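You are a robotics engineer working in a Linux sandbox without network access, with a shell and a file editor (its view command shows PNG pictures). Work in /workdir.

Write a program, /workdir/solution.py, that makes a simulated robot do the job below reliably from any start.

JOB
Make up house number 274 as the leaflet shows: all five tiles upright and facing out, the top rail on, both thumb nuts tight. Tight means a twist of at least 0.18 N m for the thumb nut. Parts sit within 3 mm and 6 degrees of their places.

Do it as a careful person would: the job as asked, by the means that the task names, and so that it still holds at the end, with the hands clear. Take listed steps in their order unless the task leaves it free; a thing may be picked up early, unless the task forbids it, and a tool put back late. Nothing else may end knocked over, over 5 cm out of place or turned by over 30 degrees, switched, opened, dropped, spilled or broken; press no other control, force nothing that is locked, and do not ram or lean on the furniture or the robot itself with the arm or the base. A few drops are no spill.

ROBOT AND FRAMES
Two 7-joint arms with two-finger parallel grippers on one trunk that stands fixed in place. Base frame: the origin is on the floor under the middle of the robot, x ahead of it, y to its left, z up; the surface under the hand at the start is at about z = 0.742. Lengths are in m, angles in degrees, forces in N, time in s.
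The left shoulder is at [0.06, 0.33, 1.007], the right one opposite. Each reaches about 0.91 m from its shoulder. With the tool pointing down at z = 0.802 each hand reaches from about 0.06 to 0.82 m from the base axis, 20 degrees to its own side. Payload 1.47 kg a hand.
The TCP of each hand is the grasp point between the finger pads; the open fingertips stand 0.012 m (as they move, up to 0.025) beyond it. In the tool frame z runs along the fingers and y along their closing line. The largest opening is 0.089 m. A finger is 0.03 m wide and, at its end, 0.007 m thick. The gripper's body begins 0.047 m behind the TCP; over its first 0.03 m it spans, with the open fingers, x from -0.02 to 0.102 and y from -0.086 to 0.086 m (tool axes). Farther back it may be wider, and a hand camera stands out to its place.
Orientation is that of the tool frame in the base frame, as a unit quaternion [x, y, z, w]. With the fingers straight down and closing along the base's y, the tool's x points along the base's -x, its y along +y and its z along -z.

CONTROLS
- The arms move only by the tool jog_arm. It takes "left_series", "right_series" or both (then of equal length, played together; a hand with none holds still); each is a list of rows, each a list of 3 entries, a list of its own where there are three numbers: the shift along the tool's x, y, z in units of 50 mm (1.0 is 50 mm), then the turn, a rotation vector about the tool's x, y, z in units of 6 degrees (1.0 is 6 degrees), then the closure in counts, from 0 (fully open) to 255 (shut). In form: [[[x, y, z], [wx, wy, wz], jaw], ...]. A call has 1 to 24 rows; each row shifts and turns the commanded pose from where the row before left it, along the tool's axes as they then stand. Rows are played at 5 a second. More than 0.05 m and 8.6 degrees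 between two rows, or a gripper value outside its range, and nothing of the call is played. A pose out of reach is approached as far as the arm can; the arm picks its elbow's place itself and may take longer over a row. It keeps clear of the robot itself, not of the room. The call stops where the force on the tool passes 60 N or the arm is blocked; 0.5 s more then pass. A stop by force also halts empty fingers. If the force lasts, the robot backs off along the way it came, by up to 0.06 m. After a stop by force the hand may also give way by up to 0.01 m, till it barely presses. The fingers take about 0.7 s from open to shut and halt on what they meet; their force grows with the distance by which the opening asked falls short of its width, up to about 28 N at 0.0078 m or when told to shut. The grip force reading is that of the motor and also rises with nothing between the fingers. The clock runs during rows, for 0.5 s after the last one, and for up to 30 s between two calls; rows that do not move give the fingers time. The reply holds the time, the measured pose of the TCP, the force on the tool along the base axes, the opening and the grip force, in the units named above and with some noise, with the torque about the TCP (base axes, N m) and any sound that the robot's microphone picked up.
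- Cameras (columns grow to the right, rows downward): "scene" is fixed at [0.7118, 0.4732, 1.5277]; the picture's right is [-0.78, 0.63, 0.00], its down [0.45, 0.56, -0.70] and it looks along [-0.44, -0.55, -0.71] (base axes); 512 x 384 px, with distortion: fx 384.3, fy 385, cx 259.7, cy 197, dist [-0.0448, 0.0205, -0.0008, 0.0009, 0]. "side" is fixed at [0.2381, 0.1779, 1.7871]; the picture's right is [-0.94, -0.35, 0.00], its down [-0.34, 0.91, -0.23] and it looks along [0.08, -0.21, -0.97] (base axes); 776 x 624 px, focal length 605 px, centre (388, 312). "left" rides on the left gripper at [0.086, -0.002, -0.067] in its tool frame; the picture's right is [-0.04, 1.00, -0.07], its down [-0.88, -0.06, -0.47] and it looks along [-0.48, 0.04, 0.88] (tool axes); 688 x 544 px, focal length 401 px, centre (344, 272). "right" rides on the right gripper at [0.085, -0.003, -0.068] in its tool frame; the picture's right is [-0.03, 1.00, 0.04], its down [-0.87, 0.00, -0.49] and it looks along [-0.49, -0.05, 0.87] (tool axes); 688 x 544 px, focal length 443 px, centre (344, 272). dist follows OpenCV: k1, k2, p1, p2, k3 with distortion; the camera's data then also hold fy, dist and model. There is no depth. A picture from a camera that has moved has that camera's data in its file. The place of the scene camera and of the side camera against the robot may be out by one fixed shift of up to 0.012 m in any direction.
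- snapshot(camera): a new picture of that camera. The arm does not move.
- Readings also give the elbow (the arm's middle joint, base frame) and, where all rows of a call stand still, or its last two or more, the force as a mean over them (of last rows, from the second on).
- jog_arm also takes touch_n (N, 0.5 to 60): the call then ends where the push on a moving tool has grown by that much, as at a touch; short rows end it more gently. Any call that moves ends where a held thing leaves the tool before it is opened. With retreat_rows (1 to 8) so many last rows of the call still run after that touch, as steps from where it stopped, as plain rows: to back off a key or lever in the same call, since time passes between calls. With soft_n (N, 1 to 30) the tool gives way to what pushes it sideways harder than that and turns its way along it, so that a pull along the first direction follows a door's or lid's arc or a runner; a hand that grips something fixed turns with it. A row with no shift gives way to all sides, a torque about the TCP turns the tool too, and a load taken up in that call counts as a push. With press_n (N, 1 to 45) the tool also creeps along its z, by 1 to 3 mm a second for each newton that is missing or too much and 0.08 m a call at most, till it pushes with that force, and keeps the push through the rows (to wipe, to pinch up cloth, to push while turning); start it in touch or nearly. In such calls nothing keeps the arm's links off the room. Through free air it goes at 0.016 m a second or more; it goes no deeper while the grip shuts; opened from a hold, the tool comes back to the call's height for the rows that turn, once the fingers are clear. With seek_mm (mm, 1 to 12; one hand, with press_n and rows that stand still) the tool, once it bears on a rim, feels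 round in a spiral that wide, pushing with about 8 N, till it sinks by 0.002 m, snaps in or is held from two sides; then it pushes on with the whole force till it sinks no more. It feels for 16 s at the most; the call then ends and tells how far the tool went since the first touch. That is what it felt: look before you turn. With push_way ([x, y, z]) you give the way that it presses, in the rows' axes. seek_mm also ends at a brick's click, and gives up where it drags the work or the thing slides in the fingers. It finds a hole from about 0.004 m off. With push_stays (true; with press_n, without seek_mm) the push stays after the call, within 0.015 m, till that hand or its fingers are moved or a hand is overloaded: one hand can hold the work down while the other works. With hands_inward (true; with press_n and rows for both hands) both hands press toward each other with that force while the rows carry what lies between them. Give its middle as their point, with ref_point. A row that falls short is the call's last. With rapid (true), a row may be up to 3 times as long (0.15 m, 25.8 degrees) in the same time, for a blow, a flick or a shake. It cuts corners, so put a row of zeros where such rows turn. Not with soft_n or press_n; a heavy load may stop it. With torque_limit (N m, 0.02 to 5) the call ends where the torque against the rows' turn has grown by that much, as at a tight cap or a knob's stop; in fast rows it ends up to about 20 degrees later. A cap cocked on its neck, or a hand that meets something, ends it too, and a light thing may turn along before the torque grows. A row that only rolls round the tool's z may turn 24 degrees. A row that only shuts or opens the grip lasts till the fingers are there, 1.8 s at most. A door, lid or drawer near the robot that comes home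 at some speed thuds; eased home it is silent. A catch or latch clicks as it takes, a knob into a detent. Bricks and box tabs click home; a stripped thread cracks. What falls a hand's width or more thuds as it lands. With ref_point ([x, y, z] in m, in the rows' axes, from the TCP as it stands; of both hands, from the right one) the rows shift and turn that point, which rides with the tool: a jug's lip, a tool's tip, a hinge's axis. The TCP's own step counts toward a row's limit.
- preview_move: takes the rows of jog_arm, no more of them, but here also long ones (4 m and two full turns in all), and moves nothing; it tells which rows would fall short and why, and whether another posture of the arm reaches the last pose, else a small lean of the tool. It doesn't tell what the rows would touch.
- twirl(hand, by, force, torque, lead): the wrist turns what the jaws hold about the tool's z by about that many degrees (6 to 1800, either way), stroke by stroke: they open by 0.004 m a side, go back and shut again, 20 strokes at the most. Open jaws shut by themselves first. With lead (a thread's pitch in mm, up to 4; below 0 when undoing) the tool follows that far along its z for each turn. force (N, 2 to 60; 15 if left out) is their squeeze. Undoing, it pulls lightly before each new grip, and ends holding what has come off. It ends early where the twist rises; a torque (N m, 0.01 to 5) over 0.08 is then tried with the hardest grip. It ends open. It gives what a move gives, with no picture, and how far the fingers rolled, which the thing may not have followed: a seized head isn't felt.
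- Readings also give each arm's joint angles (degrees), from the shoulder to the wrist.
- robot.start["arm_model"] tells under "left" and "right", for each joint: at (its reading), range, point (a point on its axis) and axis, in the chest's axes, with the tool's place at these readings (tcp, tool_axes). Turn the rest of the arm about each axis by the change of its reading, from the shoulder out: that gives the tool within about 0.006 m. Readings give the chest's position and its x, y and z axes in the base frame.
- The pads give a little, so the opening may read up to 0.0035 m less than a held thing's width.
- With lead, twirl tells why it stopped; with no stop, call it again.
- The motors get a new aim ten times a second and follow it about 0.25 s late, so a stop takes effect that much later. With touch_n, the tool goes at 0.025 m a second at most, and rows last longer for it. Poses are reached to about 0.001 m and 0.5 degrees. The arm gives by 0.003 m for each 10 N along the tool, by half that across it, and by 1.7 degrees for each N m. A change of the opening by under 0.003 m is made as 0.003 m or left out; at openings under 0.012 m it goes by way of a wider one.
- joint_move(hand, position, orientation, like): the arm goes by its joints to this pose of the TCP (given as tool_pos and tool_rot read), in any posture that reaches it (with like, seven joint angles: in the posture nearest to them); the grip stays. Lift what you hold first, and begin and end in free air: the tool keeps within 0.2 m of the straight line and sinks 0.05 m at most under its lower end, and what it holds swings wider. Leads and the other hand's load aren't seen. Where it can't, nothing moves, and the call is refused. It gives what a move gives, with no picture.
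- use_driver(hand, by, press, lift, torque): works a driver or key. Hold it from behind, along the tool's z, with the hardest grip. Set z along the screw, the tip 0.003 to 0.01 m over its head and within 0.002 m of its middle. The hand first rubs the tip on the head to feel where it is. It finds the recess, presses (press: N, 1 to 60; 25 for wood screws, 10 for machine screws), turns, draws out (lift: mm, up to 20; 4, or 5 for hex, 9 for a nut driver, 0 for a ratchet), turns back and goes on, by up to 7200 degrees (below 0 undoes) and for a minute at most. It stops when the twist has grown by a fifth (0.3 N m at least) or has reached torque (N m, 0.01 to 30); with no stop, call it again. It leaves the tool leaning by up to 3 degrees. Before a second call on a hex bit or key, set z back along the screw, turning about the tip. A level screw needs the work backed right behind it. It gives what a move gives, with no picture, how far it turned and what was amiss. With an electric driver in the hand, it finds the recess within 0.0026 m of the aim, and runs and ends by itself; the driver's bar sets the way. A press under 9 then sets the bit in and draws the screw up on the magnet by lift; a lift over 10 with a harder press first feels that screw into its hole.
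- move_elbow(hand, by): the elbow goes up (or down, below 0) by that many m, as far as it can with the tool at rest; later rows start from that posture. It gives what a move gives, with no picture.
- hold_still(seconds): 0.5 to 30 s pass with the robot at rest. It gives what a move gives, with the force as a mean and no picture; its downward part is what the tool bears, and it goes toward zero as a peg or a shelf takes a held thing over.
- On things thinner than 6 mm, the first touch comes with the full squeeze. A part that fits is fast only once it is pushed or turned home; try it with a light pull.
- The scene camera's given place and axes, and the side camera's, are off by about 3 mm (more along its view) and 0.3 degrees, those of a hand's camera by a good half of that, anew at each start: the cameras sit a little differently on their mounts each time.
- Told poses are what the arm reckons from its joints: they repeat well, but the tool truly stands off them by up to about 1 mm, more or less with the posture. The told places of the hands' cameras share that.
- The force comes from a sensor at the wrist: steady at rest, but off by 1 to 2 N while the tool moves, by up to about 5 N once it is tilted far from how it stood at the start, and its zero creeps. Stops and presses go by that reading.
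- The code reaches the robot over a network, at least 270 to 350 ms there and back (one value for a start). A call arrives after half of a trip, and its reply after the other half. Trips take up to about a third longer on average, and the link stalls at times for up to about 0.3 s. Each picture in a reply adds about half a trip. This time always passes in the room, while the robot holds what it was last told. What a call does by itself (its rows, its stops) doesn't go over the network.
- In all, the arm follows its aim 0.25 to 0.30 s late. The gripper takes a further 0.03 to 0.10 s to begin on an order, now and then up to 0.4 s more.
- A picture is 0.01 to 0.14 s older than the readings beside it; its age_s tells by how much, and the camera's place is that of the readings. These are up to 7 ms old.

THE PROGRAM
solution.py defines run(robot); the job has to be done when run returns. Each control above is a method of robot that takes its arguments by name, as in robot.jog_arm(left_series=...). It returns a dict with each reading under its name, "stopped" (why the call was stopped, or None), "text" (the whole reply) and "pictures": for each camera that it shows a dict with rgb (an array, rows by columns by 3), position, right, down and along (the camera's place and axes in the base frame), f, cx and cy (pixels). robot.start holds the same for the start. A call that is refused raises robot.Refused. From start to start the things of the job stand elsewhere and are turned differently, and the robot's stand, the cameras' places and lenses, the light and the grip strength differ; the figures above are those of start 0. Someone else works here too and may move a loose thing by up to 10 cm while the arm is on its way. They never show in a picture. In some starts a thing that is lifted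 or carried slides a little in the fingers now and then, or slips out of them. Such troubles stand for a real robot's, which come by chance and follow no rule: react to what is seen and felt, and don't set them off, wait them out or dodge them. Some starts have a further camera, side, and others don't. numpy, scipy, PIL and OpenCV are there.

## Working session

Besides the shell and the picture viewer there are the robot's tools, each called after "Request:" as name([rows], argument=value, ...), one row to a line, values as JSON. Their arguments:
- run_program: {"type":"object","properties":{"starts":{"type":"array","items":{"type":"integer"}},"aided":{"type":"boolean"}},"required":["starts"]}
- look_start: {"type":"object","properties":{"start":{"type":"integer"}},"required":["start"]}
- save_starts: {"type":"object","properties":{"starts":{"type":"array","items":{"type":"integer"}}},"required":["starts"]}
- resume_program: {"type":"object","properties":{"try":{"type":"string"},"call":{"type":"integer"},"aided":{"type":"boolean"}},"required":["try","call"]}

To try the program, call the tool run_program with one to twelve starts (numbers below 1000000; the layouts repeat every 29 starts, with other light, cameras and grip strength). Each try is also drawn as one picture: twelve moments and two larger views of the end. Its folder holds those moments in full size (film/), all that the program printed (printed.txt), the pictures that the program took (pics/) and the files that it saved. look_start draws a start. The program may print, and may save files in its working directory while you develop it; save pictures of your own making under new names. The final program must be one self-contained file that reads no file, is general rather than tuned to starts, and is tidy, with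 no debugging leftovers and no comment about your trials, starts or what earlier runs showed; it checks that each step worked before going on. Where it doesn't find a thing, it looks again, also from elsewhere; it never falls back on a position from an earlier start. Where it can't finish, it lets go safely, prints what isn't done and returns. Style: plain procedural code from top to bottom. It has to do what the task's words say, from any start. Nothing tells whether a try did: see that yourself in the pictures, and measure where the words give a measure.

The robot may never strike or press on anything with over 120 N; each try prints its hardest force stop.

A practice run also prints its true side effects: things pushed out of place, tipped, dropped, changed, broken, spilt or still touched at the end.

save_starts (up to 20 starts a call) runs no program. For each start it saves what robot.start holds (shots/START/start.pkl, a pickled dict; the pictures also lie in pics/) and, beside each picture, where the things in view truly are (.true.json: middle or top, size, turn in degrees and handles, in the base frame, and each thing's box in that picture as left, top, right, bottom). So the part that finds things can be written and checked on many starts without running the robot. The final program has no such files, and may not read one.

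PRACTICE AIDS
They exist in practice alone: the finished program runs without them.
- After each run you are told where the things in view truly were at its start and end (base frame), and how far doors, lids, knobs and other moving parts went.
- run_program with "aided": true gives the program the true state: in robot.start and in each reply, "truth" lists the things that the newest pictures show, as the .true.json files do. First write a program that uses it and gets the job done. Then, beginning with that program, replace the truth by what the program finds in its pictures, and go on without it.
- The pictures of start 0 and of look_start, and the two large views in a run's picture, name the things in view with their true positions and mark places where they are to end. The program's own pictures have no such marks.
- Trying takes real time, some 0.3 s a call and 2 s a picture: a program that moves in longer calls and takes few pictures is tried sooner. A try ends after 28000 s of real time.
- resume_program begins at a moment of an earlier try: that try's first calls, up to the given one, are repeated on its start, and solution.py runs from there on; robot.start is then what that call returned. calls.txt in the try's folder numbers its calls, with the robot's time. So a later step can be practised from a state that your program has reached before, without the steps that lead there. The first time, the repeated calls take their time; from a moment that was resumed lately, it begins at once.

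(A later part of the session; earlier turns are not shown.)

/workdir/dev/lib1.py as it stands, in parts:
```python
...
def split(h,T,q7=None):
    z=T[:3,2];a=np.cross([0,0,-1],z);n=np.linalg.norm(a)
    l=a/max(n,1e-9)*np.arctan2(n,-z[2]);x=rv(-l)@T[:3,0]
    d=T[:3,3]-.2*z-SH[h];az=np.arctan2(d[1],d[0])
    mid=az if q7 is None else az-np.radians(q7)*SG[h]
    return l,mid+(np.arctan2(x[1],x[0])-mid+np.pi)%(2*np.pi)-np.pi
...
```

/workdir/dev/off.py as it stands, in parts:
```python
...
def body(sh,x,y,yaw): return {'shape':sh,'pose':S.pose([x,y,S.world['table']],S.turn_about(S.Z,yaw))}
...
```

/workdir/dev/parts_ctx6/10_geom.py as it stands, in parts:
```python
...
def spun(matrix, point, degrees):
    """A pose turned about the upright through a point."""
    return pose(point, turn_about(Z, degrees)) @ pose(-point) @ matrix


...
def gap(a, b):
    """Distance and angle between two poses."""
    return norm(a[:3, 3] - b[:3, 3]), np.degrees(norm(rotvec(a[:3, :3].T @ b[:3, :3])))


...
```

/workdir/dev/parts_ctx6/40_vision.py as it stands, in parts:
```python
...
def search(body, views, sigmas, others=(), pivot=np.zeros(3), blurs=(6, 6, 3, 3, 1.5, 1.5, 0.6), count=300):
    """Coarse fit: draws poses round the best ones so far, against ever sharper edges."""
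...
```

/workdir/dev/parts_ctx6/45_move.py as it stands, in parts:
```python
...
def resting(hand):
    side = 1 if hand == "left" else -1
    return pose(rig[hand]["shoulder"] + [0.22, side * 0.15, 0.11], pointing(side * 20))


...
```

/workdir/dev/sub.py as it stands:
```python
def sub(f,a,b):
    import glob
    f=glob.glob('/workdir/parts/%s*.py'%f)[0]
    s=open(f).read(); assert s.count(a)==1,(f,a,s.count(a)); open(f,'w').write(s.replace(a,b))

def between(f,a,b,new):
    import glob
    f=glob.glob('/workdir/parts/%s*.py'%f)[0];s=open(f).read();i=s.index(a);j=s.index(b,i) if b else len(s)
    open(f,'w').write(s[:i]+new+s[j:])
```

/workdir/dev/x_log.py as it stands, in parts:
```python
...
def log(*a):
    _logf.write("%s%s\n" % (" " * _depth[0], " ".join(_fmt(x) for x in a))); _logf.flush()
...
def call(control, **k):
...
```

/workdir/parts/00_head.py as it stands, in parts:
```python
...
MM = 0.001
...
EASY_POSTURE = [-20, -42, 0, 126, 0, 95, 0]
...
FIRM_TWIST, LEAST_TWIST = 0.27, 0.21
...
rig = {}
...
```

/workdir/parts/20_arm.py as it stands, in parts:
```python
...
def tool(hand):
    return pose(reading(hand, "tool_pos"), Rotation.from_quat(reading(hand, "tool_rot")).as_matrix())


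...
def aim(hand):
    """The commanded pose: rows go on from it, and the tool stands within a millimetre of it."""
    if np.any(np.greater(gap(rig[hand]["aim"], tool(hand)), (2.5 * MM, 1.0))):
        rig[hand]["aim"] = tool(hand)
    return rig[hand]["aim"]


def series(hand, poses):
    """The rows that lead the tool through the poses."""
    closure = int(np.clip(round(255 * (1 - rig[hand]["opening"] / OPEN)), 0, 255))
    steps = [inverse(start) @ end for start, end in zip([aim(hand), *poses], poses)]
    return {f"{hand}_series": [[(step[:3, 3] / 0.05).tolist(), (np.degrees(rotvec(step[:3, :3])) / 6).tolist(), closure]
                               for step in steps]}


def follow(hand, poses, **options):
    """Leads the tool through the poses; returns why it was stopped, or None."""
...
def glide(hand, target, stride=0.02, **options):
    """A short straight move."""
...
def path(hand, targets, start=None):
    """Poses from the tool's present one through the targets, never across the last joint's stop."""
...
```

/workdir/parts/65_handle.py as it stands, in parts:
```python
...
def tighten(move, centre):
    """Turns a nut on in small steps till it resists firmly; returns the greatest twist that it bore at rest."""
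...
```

Request:
run_program(starts=[354,355,359,364,368,370,371,373])

```text
start 354: the program ran to its end; ended at 847 s after 363 calls; force stops 0; side effects: none; picture: runs/032_start354/film.png
truly, at the start (base frame, m): sprig tile middle [0.38, 0.252, 0.779], turned 100.0 degrees; number two tile middle [0.426, -0.327, 0.779], turned -78.0 degrees; number seven tile middle [0.41, -0.254, 0.779], turned 102.0 degrees; number four tile middle [0.392, 0.179, 0.779], turned 100.0 degrees; sprig tile middle [0.417, 0.033, 0.779], turned -80.0 degrees; top rail middle [0.496, -0.032, 0.749], turned -81.0 degrees; thumb nut middle [0.573, 0.22, 0.737], turned 74.0 degrees; thumb nut middle [0.524, -0.306, 0.737], turned 10.0 degrees; number one tile middle [0.395, -0.182, 0.779], turned -78.0 degrees; sign frame middle [0.608, -0.079, 0.799], turned -87.0 degrees; slotted holder middle [0.418, -0.291, 0.741], turned -78.0 degrees; number nine tile middle [0.405, 0.106, 0.779], turned -80.0 degrees; slotted holder middle [0.399, 0.143, 0.741], turned -80.0 degrees; number five tile middle [0.442, -0.399, 0.779], turned -78.0 degrees
truly, at the end (base frame, m): sprig tile middle [0.615, -0.193, 0.796], turned -87.0 degrees; number two tile middle [0.605, -0.02, 0.796], turned -87.0 degrees; number seven tile middle [0.608, -0.078, 0.796], turned -87.0 degrees; number four tile middle [0.611, -0.136, 0.796], turned -87.0 degrees; sprig tile middle [0.601, 0.036, 0.796], turned -87.0 degrees; top rail middle [0.607, -0.078, 0.853], turned -87.0 degrees; thumb nut middle [0.599, 0.075, 0.853], turned -38.0 degrees; thumb nut middle [0.617, -0.233, 0.853], turned 132.0 degrees; number five tile middle [0.442, -0.399, 0.779], turned -78.0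 degrees; corner piece middle [0.421, -0.612, 0.736], turned -105.0 degrees; slotted holder middle [0.418, -0.291, 0.741], turned -78.0 degrees
Done: the five tiles and the rail are in place, and both nuts are tight.

start 355: the program ran to its end; ended at 935 s after 381 calls; force stops 0; side effects: none; picture: runs/032_start355/film.png
truly, at the start (base frame, m): sprig tile middle [0.437, 0.09, 0.798], turned 87.0 degrees; number two tile middle [0.438, -0.359, 0.798], turned 99.0 degrees; number seven tile middle [0.428, -0.282, 0.798], turned 97.0 degrees; number four tile middle [0.43, -0.065, 0.798], turned -92.0 degrees; sprig tile middle [0.441, 0.168, 0.798], turned -94.0 degrees; top rail middle [0.516, -0.144, 0.768], turned 96.0 degrees; thumb nut middle [0.365, 0.249, 0.755], turned -38.0 degrees; thumb nut middle [0.594, -0.38, 0.755], turned 129.0 degrees; number nine tile middle [0.434, 0.012, 0.798], turned -93.0 degrees; slotted holder middle [0.436, 0.051, 0.759], turned -93.0 degrees; number one tile middle [0.418, -0.205, 0.798], turned -83.0 degrees; sign frame middle [0.605, -0.104, 0.82], turned -92.0 degrees; slotted holder middle [0.433, -0.321, 0.759], turned -83.0 degrees; number five tile middle [0.448, -0.437, 0.798], turned -83.0 degrees
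truly, at the end (base frame, m): sprig tile middle [0.602, -0.224, 0.817], turned -92.0 degrees; number two tile middle [0.607, -0.042, 0.817], turned -92.0 degrees; number seven tile middle [0.605, -0.102, 0.817], turned -92.0 degrees; number four tile middle [0.603, -0.164, 0.817], turned -92.0 degrees; sprig tile middle [0.609, 0.019, 0.817], turned -92.0 degrees; top rail middle [0.605, -0.102, 0.876], turned 88.0 degrees; thumb nut middle [0.61, 0.059, 0.876], turned -155.0 degrees; thumb nut middle [0.601, -0.265, 0.876], turned -64.0 degrees; number five tile middle [0.447, -0.437, 0.798], turned -83.0 degrees; slotted holder middle [0.433, -0.321, 0.759], turned -83.0 degrees; number one tile middle [0.418, -0.205, 0.798], turned -83.0 degrees
Done: the five tiles and the rail are in place, and both nuts are tight.

start 359: the program ran to its end; ended at 934 s after 393 calls; force stops 0; side effects: none; picture: runs/032_start359/film.png
truly, at the start (base frame, m): sprig tile middle [0.323, 0.019, 0.787], turned 91.0 degrees; number two tile middle [0.32, 0.23, 0.787], turned 91.0 degrees; number seven tile middle [0.278, -0.244, 0.787], turned 90.0 degrees; number four tile middle [0.279, -0.174, 0.787], turned 89.0 degrees; sprig tile middle [0.321, 0.16, 0.787], turned 91.0 degrees; top rail middle [0.383, -0.121, 0.76], turned 81.0 degrees; thumb nut middle [0.445, 0.225, 0.748], turned -28.0 degrees; thumb nut middle [0.423, -0.191, 0.748], turned 173.0 degrees; number nine tile middle [0.322, 0.09, 0.787], turned -89.0 degrees; sign frame middle [0.513, -0.069, 0.807], turned -94.0 degrees; number one tile middle [0.279, -0.103, 0.787], turned -90.0 degrees; number five tile middle [0.278, -0.314, 0.787], turned -90.0 degrees; slotted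 holder middle [0.322, 0.125, 0.752], turned -89.0 degrees; slotted holder middle [0.278, -0.209, 0.752], turned -90.0 degrees; leaflet middle [0.753, -0.157, 0.871], turned -93.0 degrees
truly, at the end (base frame, m): sprig tile middle [0.52, 0.04, 0.804], turned -94.0 degrees; number two tile middle [0.517, -0.014, 0.804], turned -94.0 degrees; number seven tile middle [0.513, -0.068, 0.804], turned -94.0 degrees; number four tile middle [0.509, -0.123, 0.804], turned -94.0 degrees; sprig tile middle [0.505, -0.179, 0.804], turned -94.0 degrees; top rail middle [0.513, -0.068, 0.858], turned 86.0 degrees; thumb nut middle [0.522, 0.077, 0.858], turned -95.0 degrees; thumb nut middle [0.504, -0.215, 0.858], turned -52.0 degrees; number five tile middle [0.278, -0.314, 0.787], turned -90.0 degrees; corner piece middle [0.232, -0.639, 0.747], turned -168.0 degrees; star piece middle [0.44, -0.587, 0.748], turned -73.0 degrees; edge piece middle [0.338, -0.681, 0.748], turned -66.0 degrees
Done: the five tiles and the rail are in place, and both nuts are tight.

start 364: the program ran to its end; ended at 1259 s after 518 calls; force stops 0; side effects: none; picture: runs/032_start364/film.png
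truly, at the start (base frame, m): sprig tile middle [0.378, 0.132, 0.791], turned -92.0 degrees; number two tile middle [0.382, -0.312, 0.791], turned 96.0 degrees; number seven tile middle [0.376, -0.242, 0.791], turned 96.0 degrees; number four tile middle [0.376, 0.062, 0.791], turned -92.0 degrees; sprig tile middle [0.371, -0.079, 0.791], turned 87.0 degrees; top rail middle [0.496, -0.005, 0.763], turned 83.0 degrees; thumb nut middle [0.521, 0.253, 0.751], turned -121.0 degrees; thumb nut middle [0.588, -0.338, 0.751], turned 6.0 degrees; number one tile middle [0.369, -0.172, 0.791], turned -84.0 degrees; number nine tile middle [0.373, -0.009, 0.791], turned -92.0 degrees; number five tile middle [0.389, -0.382, 0.791], turned -84.0 degrees; slotted holder middle [0.379, -0.277, 0.755], turned -84.0 degrees; slotted holder middle [0.374, 0.027, 0.755], turned -92.0 degrees; sign frame middle [0.602, -0.087, 0.81], turned -88.0 degrees
truly, at the end (base frame, m): sprig tile middle [0.597, 0.023, 0.807], turned -88.0 degrees; number two tile middle [0.599, -0.032, 0.807], turned -88.0 degrees; number seven tile middle [0.601, -0.086, 0.807], turned -88.0 degrees; number four tile middle [0.604, -0.141, 0.807], turned -88.0 degrees; sprig tile middle [0.606, -0.196, 0.807], turned -88.0 degrees; top rail middle [0.602, -0.086, 0.861], turned 92.0 degrees; thumb nut middle [0.596, 0.059, 0.861], turned -157.0 degrees; thumb nut middle [0.607, -0.233, 0.861], turned 28.0 degrees; number five tile middle [0.389, -0.382, 0.791], turned -84.0 degrees; slotted holder middle [0.379, -0.277, 0.755], turned -84.0 degrees; star piece middle [0.482, -0.624, 0.751], turned -58.0 degrees
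Done: the five tiles and the rail are in place, and both nuts are tight.

start 368: the program ran to its end; ended at 838 s after 364 calls; force stops 0; side effects: none; picture: runs/032_start368/film.png
truly, at the start (base frame, m): sprig tile middle [0.317, -0.08, 0.793], turned 103.0 degrees; number two tile middle [0.332, -0.145, 0.793], turned -77.0 degrees; number seven tile middle [0.4, -0.639, 0.793], turned 91.0 degrees; number four tile middle [0.362, -0.277, 0.793], turned -77.0 degrees; sprig tile middle [0.399, -0.572, 0.793], turned 91.0 degrees; top rail middle [0.467, -0.344, 0.766], turned -75.0 degrees; thumb nut middle [0.465, 0.01, 0.755], turned 49.0 degrees; thumb nut middle [0.607, -0.556, 0.755], turned -118.0 degrees; number one tile middle [0.398, -0.504, 0.793], turned -89.0 degrees; number nine tile middle [0.347, -0.211, 0.793], turned -77.0 degrees; slotted holder middle [0.339, -0.178, 0.759], turned -77.0 degrees; slotted holder middle [0.399, -0.606, 0.759], turned -89.0 degrees; number five tile middle [0.4, -0.707, 0.793], turned -89.0 degrees; sign frame middle [0.583, -0.332, 0.811], turned -84.0 degrees; leaflet middle [0.794, -0.26, 0.874], turned -71.0 degrees
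truly, at the end (base frame, m): sprig tile middle [0.573, -0.228, 0.809], turned -84.0 degrees; number two tile middle [0.578, -0.28, 0.809], turned -84.0 degrees; number seven tile middle [0.584, -0.332, 0.809], turned -85.0 degrees; number four tile middle [0.588, -0.385, 0.809], turned -85.0 degrees; sprig tile middle [0.593, -0.437, 0.809], turned -85.0 degrees; top rail middle [0.584, -0.333, 0.86], turned -84.0 degrees; thumb nut middle [0.57, -0.192, 0.86], turned 21.0 degrees; thumb nut middle [0.597, -0.472, 0.86], turned -121.0 degrees; number one tile middle [0.398, -0.504, 0.793], turned -89.0 degrees; slotted holder middle [0.399, -0.606, 0.759], turned -89.0 degrees; number five tile middle [0.4, -0.707, 0.793], turned -89.0 degrees; number nine tile middle [0.347, -0.211, 0.793], turned -77.0 degrees
truly, parts that move: door lever turns from 0 (shut) to 40 (open) degrees: -0 at the start, -0 to -0 on the way, -0 at the end; door turns from 0 (shut) to 100 (open) degrees: 0 at the start, 0 to 0 on the way, 0 at the end
Done: the five tiles and the rail are in place, and both nuts are tight.

start 370: the program ran to its end; ended at 1045 s after 409 calls; force stops 1, the hardest at 68 N; side effects: none; picture: runs/032_start370/film.png
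truly, at the start (base frame, m): sprig tile middle [0.472, 0.243, 0.799], turned 75.0 degrees; number two tile middle [0.431, 0.094, 0.799], turned 75.0 degrees; number seven tile middle [0.428, -0.133, 0.799], turned 81.0 degrees; number four tile middle [0.492, 0.318, 0.799], turned 75.0 degrees; sprig tile middle [0.417, -0.209, 0.799], turned 81.0 degrees; top rail middle [0.531, -0.034, 0.768], turned 80.0 degrees; thumb nut middle [0.743, 0.204, 0.755], turned 164.0 degrees; thumb nut middle [0.57, -0.242, 0.755], turned 127.0 degrees; number one tile middle [0.44, -0.056, 0.799], turned -99.0 degrees; number five tile middle [0.406, -0.286, 0.799], turned -99.0 degrees; slotted holder middle [0.423, -0.171, 0.759], turned -99.0 degrees; number nine tile middle [0.451, 0.169, 0.799], turned -105.0 degrees; slotted holder middle [0.462, 0.206, 0.759], turned -105.0 degrees; sign frame middle [0.65, -0.039, 0.82], turned -97.0 degrees
truly, at the end (base frame, m): sprig tile middle [0.663, 0.08, 0.817], turned -97.0 degrees; number two tile middle [0.656, 0.021, 0.817], turned -97.0 degrees; number seven tile middle [0.649, -0.038, 0.817], turned -97.0 degrees; number four tile middle [0.642, -0.098, 0.817], turned -97.0 degrees; sprig tile middle [0.635, -0.158, 0.817], turned -97.0 degrees; top rail middle [0.649, -0.038, 0.876], turned 83.0 degrees; thumb nut middle [0.669, 0.121, 0.876], turned -9.0 degrees; thumb nut middle [0.631, -0.199, 0.876], turned -68.0 degrees; corner piece middle [0.382, -0.593, 0.754], turned -135.0 degrees; number five tile middle [0.406, -0.286, 0.799], turned -99.0 degrees
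Done: the five tiles and the rail are in place, and both nuts are tight.

start 371: the program ran to its end; ended at 783 s after 324 calls; force stops 0; side effects: none; picture: runs/032_start371/film.png
truly, at the start (base frame, m): sprig tile middle [0.323, -0.142, 0.792], turned 82.0 degrees; number two tile middle [0.306, -0.275, 0.792], turned 82.0 degrees; number seven tile middle [0.332, -0.075, 0.792], turned 84.0 degrees; number four tile middle [0.279, -0.616, 0.792], turned 70.0 degrees; sprig tile middle [0.3, -0.553, 0.792], turned 71.0 degrees; top rail middle [0.435, -0.416, 0.765], turned -104.0 degrees; thumb nut middle [0.49, -0.144, 0.754], turned -47.0 degrees; thumb nut middle [0.439, -0.635, 0.754], turned 58.0 degrees; number one tile middle [0.322, -0.489, 0.792], turned -109.0 degrees; slotted holder middle [0.29, -0.585, 0.758], turned -109.0 degrees; number nine tile middle [0.314, -0.208, 0.792], turned -98.0 degrees; number five tile middle [0.257, -0.68, 0.792], turned -109.0 degrees; sign frame middle [0.507, -0.397, 0.81], turned -94.0 degrees; slotted holder middle [0.319, -0.175, 0.758], turned -98.0 degrees; leaflet middle [0.654, -0.461, 0.876], turned -91.0 degrees
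truly, at the end (base frame, m): sprig tile middle [0.499, -0.502, 0.808], turned -94.0 degrees; number two tile middle [0.51, -0.345, 0.808], turned -94.0 degrees; number seven tile middle [0.506, -0.397, 0.808], turned -94.0 degrees; number four tile middle [0.502, -0.45, 0.808], turned -94.0 degrees; sprig tile middle [0.514, -0.292, 0.808], turned -94.0 degrees; top rail middle [0.507, -0.398, 0.859], turned -95.0 degrees; thumb nut middle [0.517, -0.257, 0.859], turned -39.0 degrees; thumb nut middle [0.496, -0.537, 0.859], turned 121.0 degrees; number one tile middle [0.322, -0.489, 0.792], turned -109.0 degrees; slotted holder middle [0.289, -0.585, 0.758], turned -109.0 degrees; number five tile middle [0.257, -0.68, 0.792], turned -109.0 degrees; sign frame middle [0.507, -0.397, 0.81], turned -94.0 degrees; number nine tile middle [0.314, -0.208, 0.792], turned -98.0 degrees
truly, parts that move: door turns from 0 (shut) to 100 (open) degrees: 0 at the start, 0 to 0 on the way, 0 at the end
Done: the five tiles and the rail are in place, and both nuts are tight.

start 373: the program ran to its end; ended at 982 s after 390 calls; force stops 0; side effects: none; picture: runs/032_start373/film.png
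truly, at the start (base frame, m): sprig tile middle [0.376, -0.177, 0.797], turned 71.0 degrees; number two tile middle [0.399, 0.167, 0.797], turned -99.0 degrees; number seven tile middle [0.355, -0.249, 0.797], turned -107.0 degrees; number four tile middle [0.375, 0.018, 0.797], turned -99.0 degrees; sprig tile middle [0.411, 0.242, 0.797], turned -97.0 degrees; top rail middle [0.503, -0.009, 0.767], turned -96.0 degrees; thumb nut middle [0.519, 0.238, 0.755], turned 120.0 degrees; thumb nut middle [0.523, -0.352, 0.755], turned -137.0 degrees; number nine tile middle [0.387, 0.093, 0.797], turned -99.0 degrees; slotted holder middle [0.393, 0.13, 0.759], turned -99.0 degrees; number one tile middle [0.398, -0.104, 0.797], turned -107.0 degrees; number five tile middle [0.333, -0.321, 0.797], turned -107.0 degrees; slotted holder middle [0.366, -0.213, 0.759], turned -107.0 degrees; sign frame middle [0.596, -0.062, 0.818], turned -97.0 degrees
truly, at the end (base frame, m): sprig tile middle [0.581, -0.18, 0.815], turned -97.0 degrees; number two tile middle [0.602, -0.005, 0.815], turned -97.0 degrees; number seven tile middle [0.595, -0.063, 0.815], turned -97.0 degrees; number four tile middle [0.588, -0.122, 0.815], turned -97.0 degrees; sprig tile middle [0.609, 0.053, 0.815], turned -97.0 degrees; top rail middle [0.595, -0.062, 0.872], turned -97.0 degrees; thumb nut middle [0.614, 0.093, 0.872], turned 49.0 degrees; thumb nut middle [0.577, -0.219, 0.872], turned 29.0 degrees; number five tile middle [0.333, -0.321, 0.797], turned -107.0 degrees; corner piece middle [0.366, -0.606, 0.754], turned -68.0 degrees; star piece middle [0.477, -0.577, 0.754], turned -58.0 degrees
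Done: the five tiles and the rail are in place, and both nuts are tight.
```

```bash
cd /workdir && rm -rf dev/parts_032 && cp -r parts dev/parts_032
cat > dev/twist.py <<'E'
import re,sys,glob,numpy as np
for d in sorted(g for a in sys.argv[1:] for g in glob.glob('/workdir/runs/'+a+'*')):
    on=False
    for l in open(d+'/log.txt'):
        if '>tighten' in l:R=[];on=True;h=re.search(r'hold=<\S+ \S+ \S+ \S+ t(\d+)',l)[1];c=np.array(eval(re.findall(r'\[[-\d., ]+\]',l)[-1]))
        if on and 'jog_arm' in l:
            p=np.array(list(map(float,re.search(r'} <(\S+) (\S+) (\S+)',l).groups())))/1000;F=np.array(eval(re.search(r' F (\[.*?\])',l)[1]))
            R.append((eval(re.search(r' T (\[.*?\])',l)[1])[2]+np.cross(p-c,F)[2],float(re.search(r' w(\S+)',l)[1])))
        if '<tighten' in l:
            on=False;print(d.split('start')[-1],'l'+h,' '.join('%d'%round(100*r[0]) for r in R),'=>',l.split()[1])
E
python3 dev/twist.py 032; python3 dev/strokes.py 032; dev/h.sh 032_start364 032_start370 | cut -c1-250; grep -n "60 N\|force" runs/032_start370/log.txt | cut -c1-400 | head -5
```

```text
354 l0 2 18 21 17 19 18 14 13 8 7 4 -1 -2 -5 -10 -9 14 30 40 0 => 0.3005
354 l0 3 8 20 18 14 12 9 8 5 3 0 -3 -8 -5 15 30 36 1 => 0.2894
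355 l0 -4 3 0 -7 14 27 36 -1 => 0.2799
355 l0 3 43 42 2 => 0.4001
359 l0 3 31 30 -1 => 0.3098
359 l0 10 36 31 1 => 0.3003
364 l0 -1 20 18 15 12 7 4 27 42 39 1 => 0.3802
364 l0 1 15 27 28 -3 => 0.3031
368 l0 -1 9 11 12 14 14 19 19 21 21 21 26 27 -1 => 0.2698
368 l0 -1 24 22 22 20 17 13 14 10 7 3 2 21 21 28 33 -2 => 0.3008
370 l0 5 29 26 -2 => 0.2799
370 l0 -8 35 26 34 50 -1 => 0.3499
371 l0 7 37 32 0 => 0.3203
371 l0 6 32 44 1 => 0.3095
373 l0 7 36 26 32 28 0 => 0.28
373 l0 9 33 37 1 => 0.3198
032_start354 l0 a180 11S d2 F3 0 | l0 a180 12S d2 F3 0
032_start355 l0 a180 16S d7 F11 0 | l0 a180 9S d2 F4 0
032_start359 l0 a180 13S d2 F4 0 | l0 a180 13S d2 F3 0
032_start364 l0 a180 10S d2 F3 0 | l0 a180 10S d1 F5 0
032_start368 l0 a180 18S d11 F13 0 | l0 a180 10S d2 F2 0
032_start370 l0 a180 10S d2 F3 0 | l0 a180 14 d21 F24 0 | l0 a180 10S d2 F4 0
032_start371 l0 a180 11S d2 F4 0 | l0 a180 11S d1 F4 0
032_start373 l0 a180 12S d12 F12 0 | l0 a180 15S d10 F17 0 | l0 a180 4S d1 F3 0
== 032_start364
#34 TILEsprig l y0 l0 w8 s45 s8 homeT(.61)
#56 TILEsprig r y0 l0 w8 s44 s9 homeT(.56)
#80 TILE2 r y180 l0- w8 s44 s8 homeT(.52)
#102 TILE7 r y180 l0- w8 [#115 ng left the tool; the commanded pose is now the measured one] deliverF#115(.58) deliverF#115(.58) FIND#143(.72)
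#143 TILE7 r y0 l90- w8 via
#153 TILE7 l y0 l20 w8 s57 s8 homeT(.55)
#174 TILE4 r y180 l0- w8 s44 s8 homeT(.59)
#198 RAIL r y0 l0 w20 s17 s18 s5 homeT(.71)
#230 NUT l y0 l0 w24 [#242 ng left the tool; the commanded pose is now the measured one] deliverF#242(.79) deliverF#242(.79) FIND#271(.78)
#271 NUT l y180 l30- w24 via s-1 FIND#315(.64)
#315 NUT l y0 l90 w24 via s-8 FIND#357(.62)
#357 NUT l y0 l10- w24 s10 s6 homeT(.81)
#439 NUT r y0 l0 w24 s4 s4 homeT(.83)
== 032_start370
#27 TILEsprig l y0 l10 w9 s49 s8 homeT(.68)
#48 TILEsprig r y0 l0 w9 s49 s8 homeT(.64)
#73 TILE2 l y180 l20- w9 s50 s12 homeT(.62)
#100 TILE7 r y0 l10- w9 s49 s8 homeT(.65)
#126 TILE4 l y0 l40 w9 s50 s8 homeT(.73)
#152 RAIL r y0 l15 w21 s7 homeT(.43)
#178 NUT l y0 l10 w27 s7 s7 homeT(.80)
#253 NUT r y0 l10 w27 s6 s6 [#329 rm REFUSED row 2 steps farther than a row can; nothing moved] FIND#356(.53) homeT(.85)
521:    #197 jog_arm {left_series=9 touch_n=3} <668.5 120.0 905.6 y8.2 t10.5@6> w27.7 F [0.5, 0.6, -0.2] T [-0.11, 0.04, -0.02] q [18, 30, 3, 89, -8, 52, 33] stopped in row 9 (left hand): the force on the tool changed by as much as was asked; the commanded pose now lies on the row's line, as far along as the tool got
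525:   #200 jog_arm {left_series=14 touch_n=7} <668.7 120.3 905.4 y-52.0 t10.6@-53> w27.7 F [0.7, 0.7, -2.2] T [-0.09, 0.09, -0.04] q [2, 32, 19, 88, -5, 53, -32] stopped in row 9 (left hand): the force on the tool changed by as much as was asked; the commanded pose now lies on the row's line, as far along as the tool got
527:    #201 jog_arm {left_series=5 touch_n=5} <668.7 120.3 905.4 y-52.0 t10.6@-53> w27.7 F [0.7, 0.8, -0.2] T [-0.12, 0.08, -0.04] q [2, 32, 19, 88, -4, 53, -32] stopped in row 5 (left hand): the force on the tool changed by as much as was asked; the commanded pose now lies on the row's line, as far along as the tool got
656:    #272 jog_arm {right_series=9 touch_n=3} <630.8 -198.1 905.1 y83.7 t9.9@84> w27.7 F [0.0, -0.7, 0.5] T [0.0, -0.02, -0.01] q [-10, 25, 23, 98, 0, 56, -72] stopped in row 9 (right hand): the force on the tool changed by as much as was asked; the commanded pose now lies on the row's line, as far along as the tool got
660:   #275 jog_arm {right_series=14 touch_n=7} <630.5 -198.2 905.0 y23.4 t9.9@23> w27.7 F [0.7, -1.3, -0.1] T [-0.06, -0.04, -0.01] q [2, 19, 12, 106, -3, 45, -9] stopped in row 10 (right hand): the force on the tool changed by as much as was asked; the commanded pose now lies on the row's line, as far along as the tool got
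```

```bash
cd /workdir && f(){ awk "/#$2 /{f=1} f{print} /#$3 /{exit}" runs/$1/log.txt | sed -E 's/jog_arm \{[a-z_]*=//; s/torque_limit=0.27/TL/; s/rapid=True/R/; s/the commanded pose.*//; s/^ +//; s/ T \[[^]]*\]//' | cut -c1-190; }; f 032_start370 283 333; echo; f 032_start368 $(awk '/>run_down/{f=1} f&&/torque_limit/{sub("#","",$1);print $1, $1+14; exit}' runs/032_start368/log.txt)
```

```text
#283 7 touch_n=6} <629.9 -196.7 904.5 y98.2 t0.3@112> w38.9 F [-0.1, -0.3, 0.4] q [-4, 27, 20, 94, -10, 62, -79] 
#284 snapshot {camera=right} 
>still_there NUT<630.4 -196.6 877.4 y98.1 t0.0@149> fit0.69 [view284] 0.25   [t702 r947]
<still_there True NUT<630.6 -197.6 875.7 y98.1 t0.0@149> fit0.78
#285 1} <630.3 -197.6 902.3 y98.2 t0.2@94> w38.9 F [0.0, -0.3, 0.1] q [-4, 27, 20, 94, -10, 61, -79] 
<reach_for True NUT<630.6 -197.6 875.7 y98.1 t0.0@149> fit0.78
#286 2 touch_n=6} <630.5 -197.3 898.5 y98.2 t0.2@94> w38.9 F [-0.1, -0.4, 0.4] q [-4, 27, 20, 94, -10, 61, -79] 
#287 13 TL R} <630.4 -199.8 897.7 y-82.5 t0.2@-86> w26.0 F [0.9, -2.8, 0.4] q [20, 26, -9, 94, 4, 60, 93] 
#288 2} <630.1 -197.9 898.1 y-81.9 t0.4@105> w38.9 F [-0.2, -0.2, 0.4] q [20, 26, -8, 94, 5, 60, 92] 
#289 12 R} <630.7 -197.4 898.6 y98.4 t0.5@-40> w38.9 F [-0.1, -0.4, 0.1] q [-3, 27, 20, 94, -10, 60, -79] 
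#290 13 TL R} <631.3 -199.4 898.1 y-82.5 t0.1@138> w26.0 F [-1.2, -4.7, 0.1] q [20, 26, -9, 94, 5, 60, 92] 
#291 2} <631.3 -199.4 898.1 y-82.7 t0.2@93> w38.9 F [-0.2, -0.4, 0.2] q [20, 26, -9, 94, 5, 60, 93] 
#292 12 R} <630.4 -195.1 898.4 y98.9 t0.6@-51> w38.9 F [-0.3, -0.3, 0.2] q [-3, 27, 20, 94, -11, 60, -79] 
#293 13 TL R} <630.5 -201.5 897.8 y-81.8 t0.3@-40> w26.0 F [-0.3, -7.6, 0.2] q [20, 26, -9, 95, 4, 60, 92] 
#294 2} <630.6 -201.7 897.8 y-82.1 t0.2@-41> w38.9 F [0.0, -0.4, 0.3] q [20, 26, -9, 95, 4, 60, 92] 
#295 12 R} <630.0 -191.3 898.5 y99.2 t0.3@-85> w38.9 F [-0.2, -0.4, 0.2] q [-2, 27, 20, 94, -10, 61, -79] 
#296 13 TL R} <631.6 -205.7 898.2 y-82.5 t0.4@-164> w27.2 F [-0.4, -9.5, 0.3] q [20, 26, -10, 94, 5, 61, 92] 
#297 2} <631.7 -205.8 898.2 y-82.5 t0.4@-149> w38.1 F [0.1, -0.4, 0.3] q [20, 26, -10, 94, 5, 61, 92] 
#298 12 R} <629.4 -189.1 898.3 y98.4 t0.5@63> w38.1 F [-0.2, -0.4, 0.3] q [-2, 27, 20, 94, -10, 60, -79] 
#299 13 TL R} <631.1 -207.4 897.8 y-82.5 t0.2@-131> w26.0 F [-1.3, -11.1, 0.4] q [20, 26, -10, 94, 5, 60, 92] 
#300 2} <631.2 -207.6 897.8 y-82.5 t0.2@-131> w38.9 F [-0.3, -0.3, 0.2] q [20, 26, -10, 94, 5, 60, 92] 
#301 12 R} <630.3 -186.7 899.4 y98.8 t0.3@4> w38.9 F [-0.1, -0.3, 0.4] q [-2, 27, 20, 94, -10, 61, -78] 
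#302 13 TL R} <631.4 -209.5 898.0 y-82.5 t0.6@-131> w26.3 F [-1.4, -12.1, 0.9] q [20, 26, -10, 94, 4, 61, 92] 
#303 2} <631.5 -209.7 898.0 y-82.6 t0.6@-131> w38.9 F [-0.1, -0.3, 0.1] q [20, 26, -10, 94, 4, 61, 92] 
#304 12 R} <629.7 -186.0 897.8 y98.9 t0.5@63> w38.9 F [0.0, -0.6, 0.1] q [-2, 27, 20, 94, -10, 60, -78] 
#305 13 TL R} <630.9 -210.3 897.8 y-82.9 t0.7@-140> w26.9 F [-3.1, -13.9, 0.6] q [20, 26, -10, 94, 4, 61, 92] 
#306 2} <630.9 -210.6 897.9 y-83.1 t0.8@-139> w38.4 F [-0.3, -0.5, 0.3] q [20, 26, -10, 94, 4, 61, 92] 
#307 12 R} <630.1 -184.2 898.6 y99.2 t0.7@49> w38.4 F [-0.6, -0.8, -0.2] q [-2, 27, 20, 94, -10, 60, -79] 
#308 13 TL R} <630.7 -211.6 898.2 y-82.6 t0.5@-131> w26.9 F [-3.8, -15.2, 2.2] q [20, 26, -10, 94, 5, 61, 92] 
#309 2} <630.8 -211.1 898.3 y-82.6 t0.6@-142> w38.4 F [-0.2, -0.6, 0.1] q [20, 26, -10, 94, 5, 61, 92] 
#310 12 R} <630.7 -184.9 898.1 y98.8 t0.7@39> w38.4 F [-0.2, -0.5, 0.0] q [-2, 27, 20, 94, -10, 60, -78] 
#311 13 TL R} <630.5 -211.4 897.7 y-82.9 t0.8@-123> w26.0 F [-3.9, -16.0, 1.0] q [20, 26, -10, 94, 4, 61, 92] 
#312 2} <630.9 -211.4 897.7 y-82.9 t0.9@-131> w38.9 F [-0.4, -0.6, 0.1] q [20, 26, -10, 94, 4, 61, 92] 
#313 12 R} <629.6 -183.5 899.0 y99.1 t0.9@49> w38.9 F [-0.1, -0.4, 0.4] q [-2, 27, 20, 94, -10, 60, -79] 
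#314 13 TL R} <631.0 -213.4 898.4 y-83.0 t0.8@-115> w27.2 F [-3.9, -18.0, 2.0] q [20, 26, -10, 94, 4, 61, 92] 
#315 2} <631.3 -213.2 898.4 y-83.0 t0.9@-124> w38.9 F [-0.3, -0.5, 0.1] q [20, 26, -10, 94, 4, 61, 92] 
#316 12 R} <630.0 -182.8 899.0 y99.2 t0.9@49> w38.9 F [0.0, -1.1, 0.2] q [-2, 27, 20, 94, -10, 60, -79] 
#317 13 TL R} <630.8 -214.0 898.7 y-82.9 t0.9@-124> w26.3 F [-4.3, -18.9, 3.6] q [20, 26, -10, 94, 4, 61, 92] 
#318 2} <631.0 -213.5 898.8 y-82.9 t1.0@-125> w38.9 F [-0.1, -0.5, 0.0] q [20, 26, -10, 94, 4, 61, 92] 
#319 12 R} <630.0 -181.2 896.3 y99.1 t1.3@64> w38.9 F [-0.3, -0.5, 0.2] q [-2, 27, 20, 94, -9, 59, -79] 
#320 13 TL R} <630.1 -214.6 897.5 y-82.8 t1.2@-102> w26.0 F [-3.9, -18.9, 1.0] q [20, 26, -10, 95, 4, 61, 92] 
#321 2} <630.4 -214.3 897.7 y-82.8 t1.2@-109> w38.9 F [-0.1, -0.4, -0.1] q [20, 26, -10, 94, 4, 61, 92] 
#322 12 R} <630.8 -180.1 899.8 y98.8 t1.2@66> w38.9 F [-0.3, -0.4, 0.1] q [-2, 27, 20, 94, -9, 60, -78] 
#323 13 TL R} <631.2 -217.2 899.5 y-82.9 t1.4@-126> w24.4 F [-4.5, -21.7, 3.9] q [20, 26, -10, 94, 4, 62, 92] 
#324 2} <631.3 -216.7 899.5 y-82.9 t1.4@-126> w38.9 F [0.1, -0.5, -0.2] q [20, 26, -10, 94, 4, 62, 92] 
#325 12 R} <629.5 -178.5 897.3 y99.3 t1.1@49> w38.9 F [0.2, -0.4, -0.2] q [-2, 27, 20, 94, -10, 59, -78] 
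#326 13 TL R} <630.8 -218.4 898.1 y-82.9 t1.2@-120> w22.7 F [-5.4, -22.9, 3.2] q [20, 26, -10, 94, 4, 61, 92] 
#327 2} <631.1 -218.2 898.1 y-82.9 t1.2@-120> w38.4 F [0.1, -0.4, -0.1] q [20, 26, -10, 94, 4, 61, 92] 
#328 12 R} <612.5 -187.7 898.3 y6.8 t2.6@-158> w43.7 F [-3.3, -5.0, 1.9] q [10, 25, 5, 95, -3, 63, 9] stops so far: 1, the hardest at 68 N|stopped in row 8 (right hand): the force on the too
#329 jog_arm REFUSED row 2 steps farther than a row can; nothing moved
#330 2} <612.6 -189.1 898.7 y7.2 t2.5@-162> w51.2 F [0.1, -0.6, -0.1] q [10, 24, 5, 96, -2, 62, 9] stops so far: 1, the hardest at 68 N
#331 4} <612.7 -184.5 937.8 y7.5 t2.2@-176> w51.2 F [0.3, -0.2, -0.3] q [10, 23, 6, 92, -2, 68, 8] stops so far: 1, the hardest at 68 N
<run_down 0 NUT<630.6 -197.6 869.2 y98.1 t0.0@149> fit0.78
>find_again NUT<630.6 -197.6 869.2 y98.1 t0.0@149> fit0.78   [t847 r1201]
>travel right <425.0 -223.3 1129.7 y0.0 t22.0@0>   [t847 r1201]
#332 14} <424.7 -222.7 1129.5 y0.1 t21.7@0> w88.8 F [-0.2, -0.4, 0.3] q [11, -35, 7, 129, -3, 66, 18] stops so far: 1, the hardest at 68 N
<travel True
#333 snapshot {camera=right} 

#200 13 TL R} <570.4 -194.1 880.9 y-84.7 t0.4@-166> w24.0 F [-0.8, -3.4, 0.2] q [8, 17, 8, 110, -3, 53, 102] 
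#201 2} <571.1 -191.6 881.2 y-84.5 t0.2@-132> w36.0 F [-0.2, 0.2, 0.1] q [8, 17, 8, 110, -3, 53, 102] 
#202 12 R} <569.7 -191.9 881.9 y95.5 t0.0@0> w36.0 F [-0.4, 0.0, 0.2] q [-14, 19, 32, 111, -12, 54, -72] 
#203 13 TL R} <569.8 -193.7 881.6 y-84.8 t0.1@137> w24.0 F [-0.3, -2.9, 0.2] q [9, 16, 6, 111, -2, 53, 101] 
#204 2} <569.5 -191.5 882.5 y-84.4 t0.1@137> w36.0 F [-0.3, 0.4, -0.1] q [9, 16, 6, 111, -2, 53, 101] 
#205 12 R} <570.6 -192.5 881.3 y95.5 t0.1@47> w36.0 F [-0.4, 0.4, 0.3] q [-14, 19, 32, 111, -12, 54, -72] 
#206 13 TL R} <570.2 -192.6 880.8 y-84.4 t0.2@-87> w24.0 F [-0.1, 0.6, 0.5] q [10, 16, 6, 111, -2, 53, 101] 
#207 2} <571.1 -192.5 881.2 y-84.4 t0.2@-87> w36.0 F [-0.6, 0.0, 0.2] q [10, 17, 6, 111, -2, 53, 101] 
#208 12 R} <570.7 -191.7 882.2 y95.6 t0.4@29> w36.0 F [0.1, 0.4, 0.4] q [-13, 19, 31, 111, -12, 53, -72] 
#209 13 TL R} <570.2 -193.2 881.2 y-84.8 t0.0@0> w24.0 F [-0.6, -2.9, 0.0] q [10, 16, 5, 111, -2, 53, 101] 
#210 2} <569.9 -192.2 882.0 y-84.4 t0.0@0> w36.0 F [-0.4, 0.3, 0.4] q [10, 16, 6, 111, -2, 53, 101] 
#211 12 R} <570.8 -191.1 882.2 y95.7 t0.2@92> w36.0 F [-0.3, 0.4, 0.1] q [-13, 19, 31, 110, -12, 54, -72] 
#212 13 TL R} <570.1 -194.2 881.0 y-85.1 t0.3@164> w24.0 F [-1.1, -3.6, 0.1] q [10, 16, 5, 111, -2, 53, 101] 
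#213 2} <570.0 -194.2 881.0 y-85.2 t0.3@163> w36.0 F [0.2, 0.2, 0.2] q [10, 16, 5, 111, -2, 53, 101] 
#214 12 R} <571.0 -189.4 882.4 y96.3 t0.4@66> w36.0 F [-0.1, 0.6, 0.4] q [-10, 18, 27, 111, -10, 53, -74] 
```

```bash
cd /workdir
python3 - <<'E'
import sys; sys.path.insert(0,'dev')
from sub import sub,between
between('20','def aim(hand):','def series(','''def aim(hand):
    """The commanded pose: rows go on from it, and a free tool stands within a millimetre of it."""
    return rig[hand]["aim"]


''')
between('20','def follow(','def glide(','''def follow(hand, poses, bound=False, **options):
    """Leads the tool through the poses; returns why it was stopped, or None.

    A tool that is bound by what it grips may stand well off the commanded pose; a free one has then fallen short.
    """
    for first in range(0, len(poses), 24):
        part = poses[first:first + 24]
        try:
            stopped = call("jog_arm", **series(hand, part), **options)["stopped"]
        except rig["robot"].Refused as refusal:
            return f"refused: {refusal}"
        as_asked = not stopped and "press_n" not in options and (bound or within(part[-1], tool(hand), 2.5 * MM, 1))
        rig[hand]["aim"] = part[-1] if as_asked else tool(hand)
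        if stopped:
            return stopped
    return None


def change_posture(control, hand, **arguments):
    with contextlib.suppress(rig["robot"].Refused):
        call(control, hand=hand, **arguments)
    if not within(aim(hand), tool(hand), 2.5 * MM, 1):
        rig[hand]["aim"] = tool(hand)


''')
sub('20','''    follow(hand, [aim(hand)] * 2)
    if opening:
        rig[hand]["aim"] = tool(hand)
''','''    follow(hand, [aim(hand)] * 2, bound=True)
''')
sub('20','''        with contextlib.suppress(rig["robot"].Refused):
            call("move_elbow", hand=hand, by=0.2)
''','''        change_posture("move_elbow", hand, by=0.2)
''')
sub('45','''            with contextlib.suppress(rig["robot"].Refused):
                call("joint_move", hand=hand, position=resting(hand)[:3, 3].tolist(), like=EASY_POSTURE,
                     orientation=Rotation.from_matrix(resting(hand)[:3, :3]).as_quat().tolist())
''','''            change_posture("joint_move", hand, position=resting(hand)[:3, 3].tolist(), like=EASY_POSTURE,
                           orientation=Rotation.from_matrix(resting(hand)[:3, :3]).as_quat().tolist())
''')
sub('10','''def pointing(''','''def within(a, b, distance, degrees):
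    return all(np.less(gap(a, b), (distance, degrees)))


def pointing(''')
sub('45','np.all(np.less(gap(tool(hand), target), (0.006, 2.5)))','within(tool(hand), target, 0.006, 2.5)')
sub('60','any(np.all(np.less(gap(body["pose"], place), limits)) for','any(within(body["pose"], place, *limits) for')
sub('65','''[spun(aim(hand), centre, -2)])''','''[spun(aim(hand), centre, -2)], bound=True)''')
sub('65','''stroke[1:], torque_limit=FIRM_TWIST''','''stroke[1:], bound=True, torque_limit=FIRM_TWIST''')
sub('65','''            if twists[-1] > LEAST_TWIST or len(twists) > 6:
                break
            follow(hand, stroke[int(gap(aim(hand), stroke[0])[1] / step - 0.01)::-1], rapid=rapid)
''','''            back = stroke[int(gap(aim(hand), stroke[0])[1] / step - 0.01)::-1]
            if twists[-1] > LEAST_TWIST or len(twists) > 6 or follow(hand, back, rapid=rapid):
                break
''')
E
grep -h "move_elbow\|joint_move" runs/032*/log.txt | cut -c1-330 | head -3; grep -c "move_elbow" runs/032*/log.txt | tr '\n' ' '; dev/h.sh 032_start354 032_start355 032_start359 032_start368 032_start371 032_start373 | cut -c1-200 | grep -v "w[89] s[45][0-9] s[0-9]* homeT" 
```

```text
  #5 move_elbow {hand=left by=0.2} <280.3 479.7 1116.6 y20.0 t0.3@73> w88.8 F [0.1, 0.0, -0.2] T [0.0, 0.01, 0.0] q [-15, -41, -11, 126, -8, 94, -4] left hand out of reach, approached as far as the arm can: row 1
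  #23 move_elbow {hand=left by=0.2} <427.3 283.8 1135.4 y0.1 t22.0@0> w88.8 F [-0.1, 0.4, -0.3] T [-0.05, -0.04, 0.0] q [-11, -39, 13, 130, 9, 67, -1] left hand out of reach, approached as far as the arm can: row 1
    #37 move_elbow {hand=right by=0.2} <280.3 -479.7 1117.0 y-20.0 t0.3@169> w88.8 F [0.1, 0.1, -0.1] T [-0.02, 0.01, 0.0] q [-8, -42, -16, 126, -10, 95, 0] right hand out of reach, approached as far as the arm can: row 1
runs/032_start354/log.txt:6 runs/032_start355/log.txt:14 runs/032_start359/log.txt:10 runs/032_start364/log.txt:16 runs/032_start368/log.txt:2 runs/032_start370/log.txt:8 runs/032_start371/log.txt:7 runs/032_start373/log.txt:6 == 032_start354
#149 RAIL r y0 l0 w21 s6 homeT(.47)
#169 NUT l y0 l0 w26 s7 s7 homeT(.85)
#265 NUT r y0 l0 w26 s9 s5 homeT(.82)
== 032_start355
#152 RAIL r y0 l0 w22 s8 homeT(.72)
#173 NUT l y0 l0 w27 takeF#178(.02) FIND#204(.57)
#204 NUT l y0 l10 w27 s6 s6 homeT(.82)
#304 NUT r y0 l0 w27 s5 s5 homeT(.83)
== 032_start359
#80 TILE2 l y180 l20- w8 s56 s44 s8 homeT(.79)
#111 TILE7 r y0 l20- w8 s59 s57 s59 s59 s59 SHOW#159(.78) s43 s8 homeT(.78)
#194 RAIL r y0 l0 w19 s17 homeT(.68)
#218 NUT l y0 l0 w24 s7 s7 homeT(.82)
#305 NUT r y0 l0 w24 s8 s8 homeT(.79)
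== 032_start368
#145 RAIL r y0 l0 w19 s5 homeT(.38)
#167 NUT r y0 l0 w23 s5 s5 homeT(.80)
#274 NUT r y0 l0 w23 s8 s4 homeT(.79)
== 032_start371
#33 TILEsprig r y180 l0- w7 s41 s8 homeT(.59)
#54 TILEsprig r y0 l0 w7 s42 s8 homeT(.61)
#77 TILE2 r y0 l20- w7 s42 s8 homeT(.69)
#100 TILE7 r y0 l0 w7 s42 s7 homeT(.67)
#121 TILE4 r y180 l0- w7 s42 s8 homeT(.59)
#145 RAIL r y0 l15- w19 s5 homeT(.47)
#166 NUT r y0 l0 w23 s9 s6 homeT(.74)
#243 NUT r y0 l0 w23 s9 s5 homeT(.78)
== 032_start373
#142 RAIL r y0 l0 w21 s7 homeT(.51)
#163 NUT l y0 l0 w26 s9 s5 homeT(.81)
#249 NUT r y0 l0 w26 s5 s5 [#330 ng left the tool; the commanded pose is now the measured one] FIND#356(.61) homeT(.84)
```

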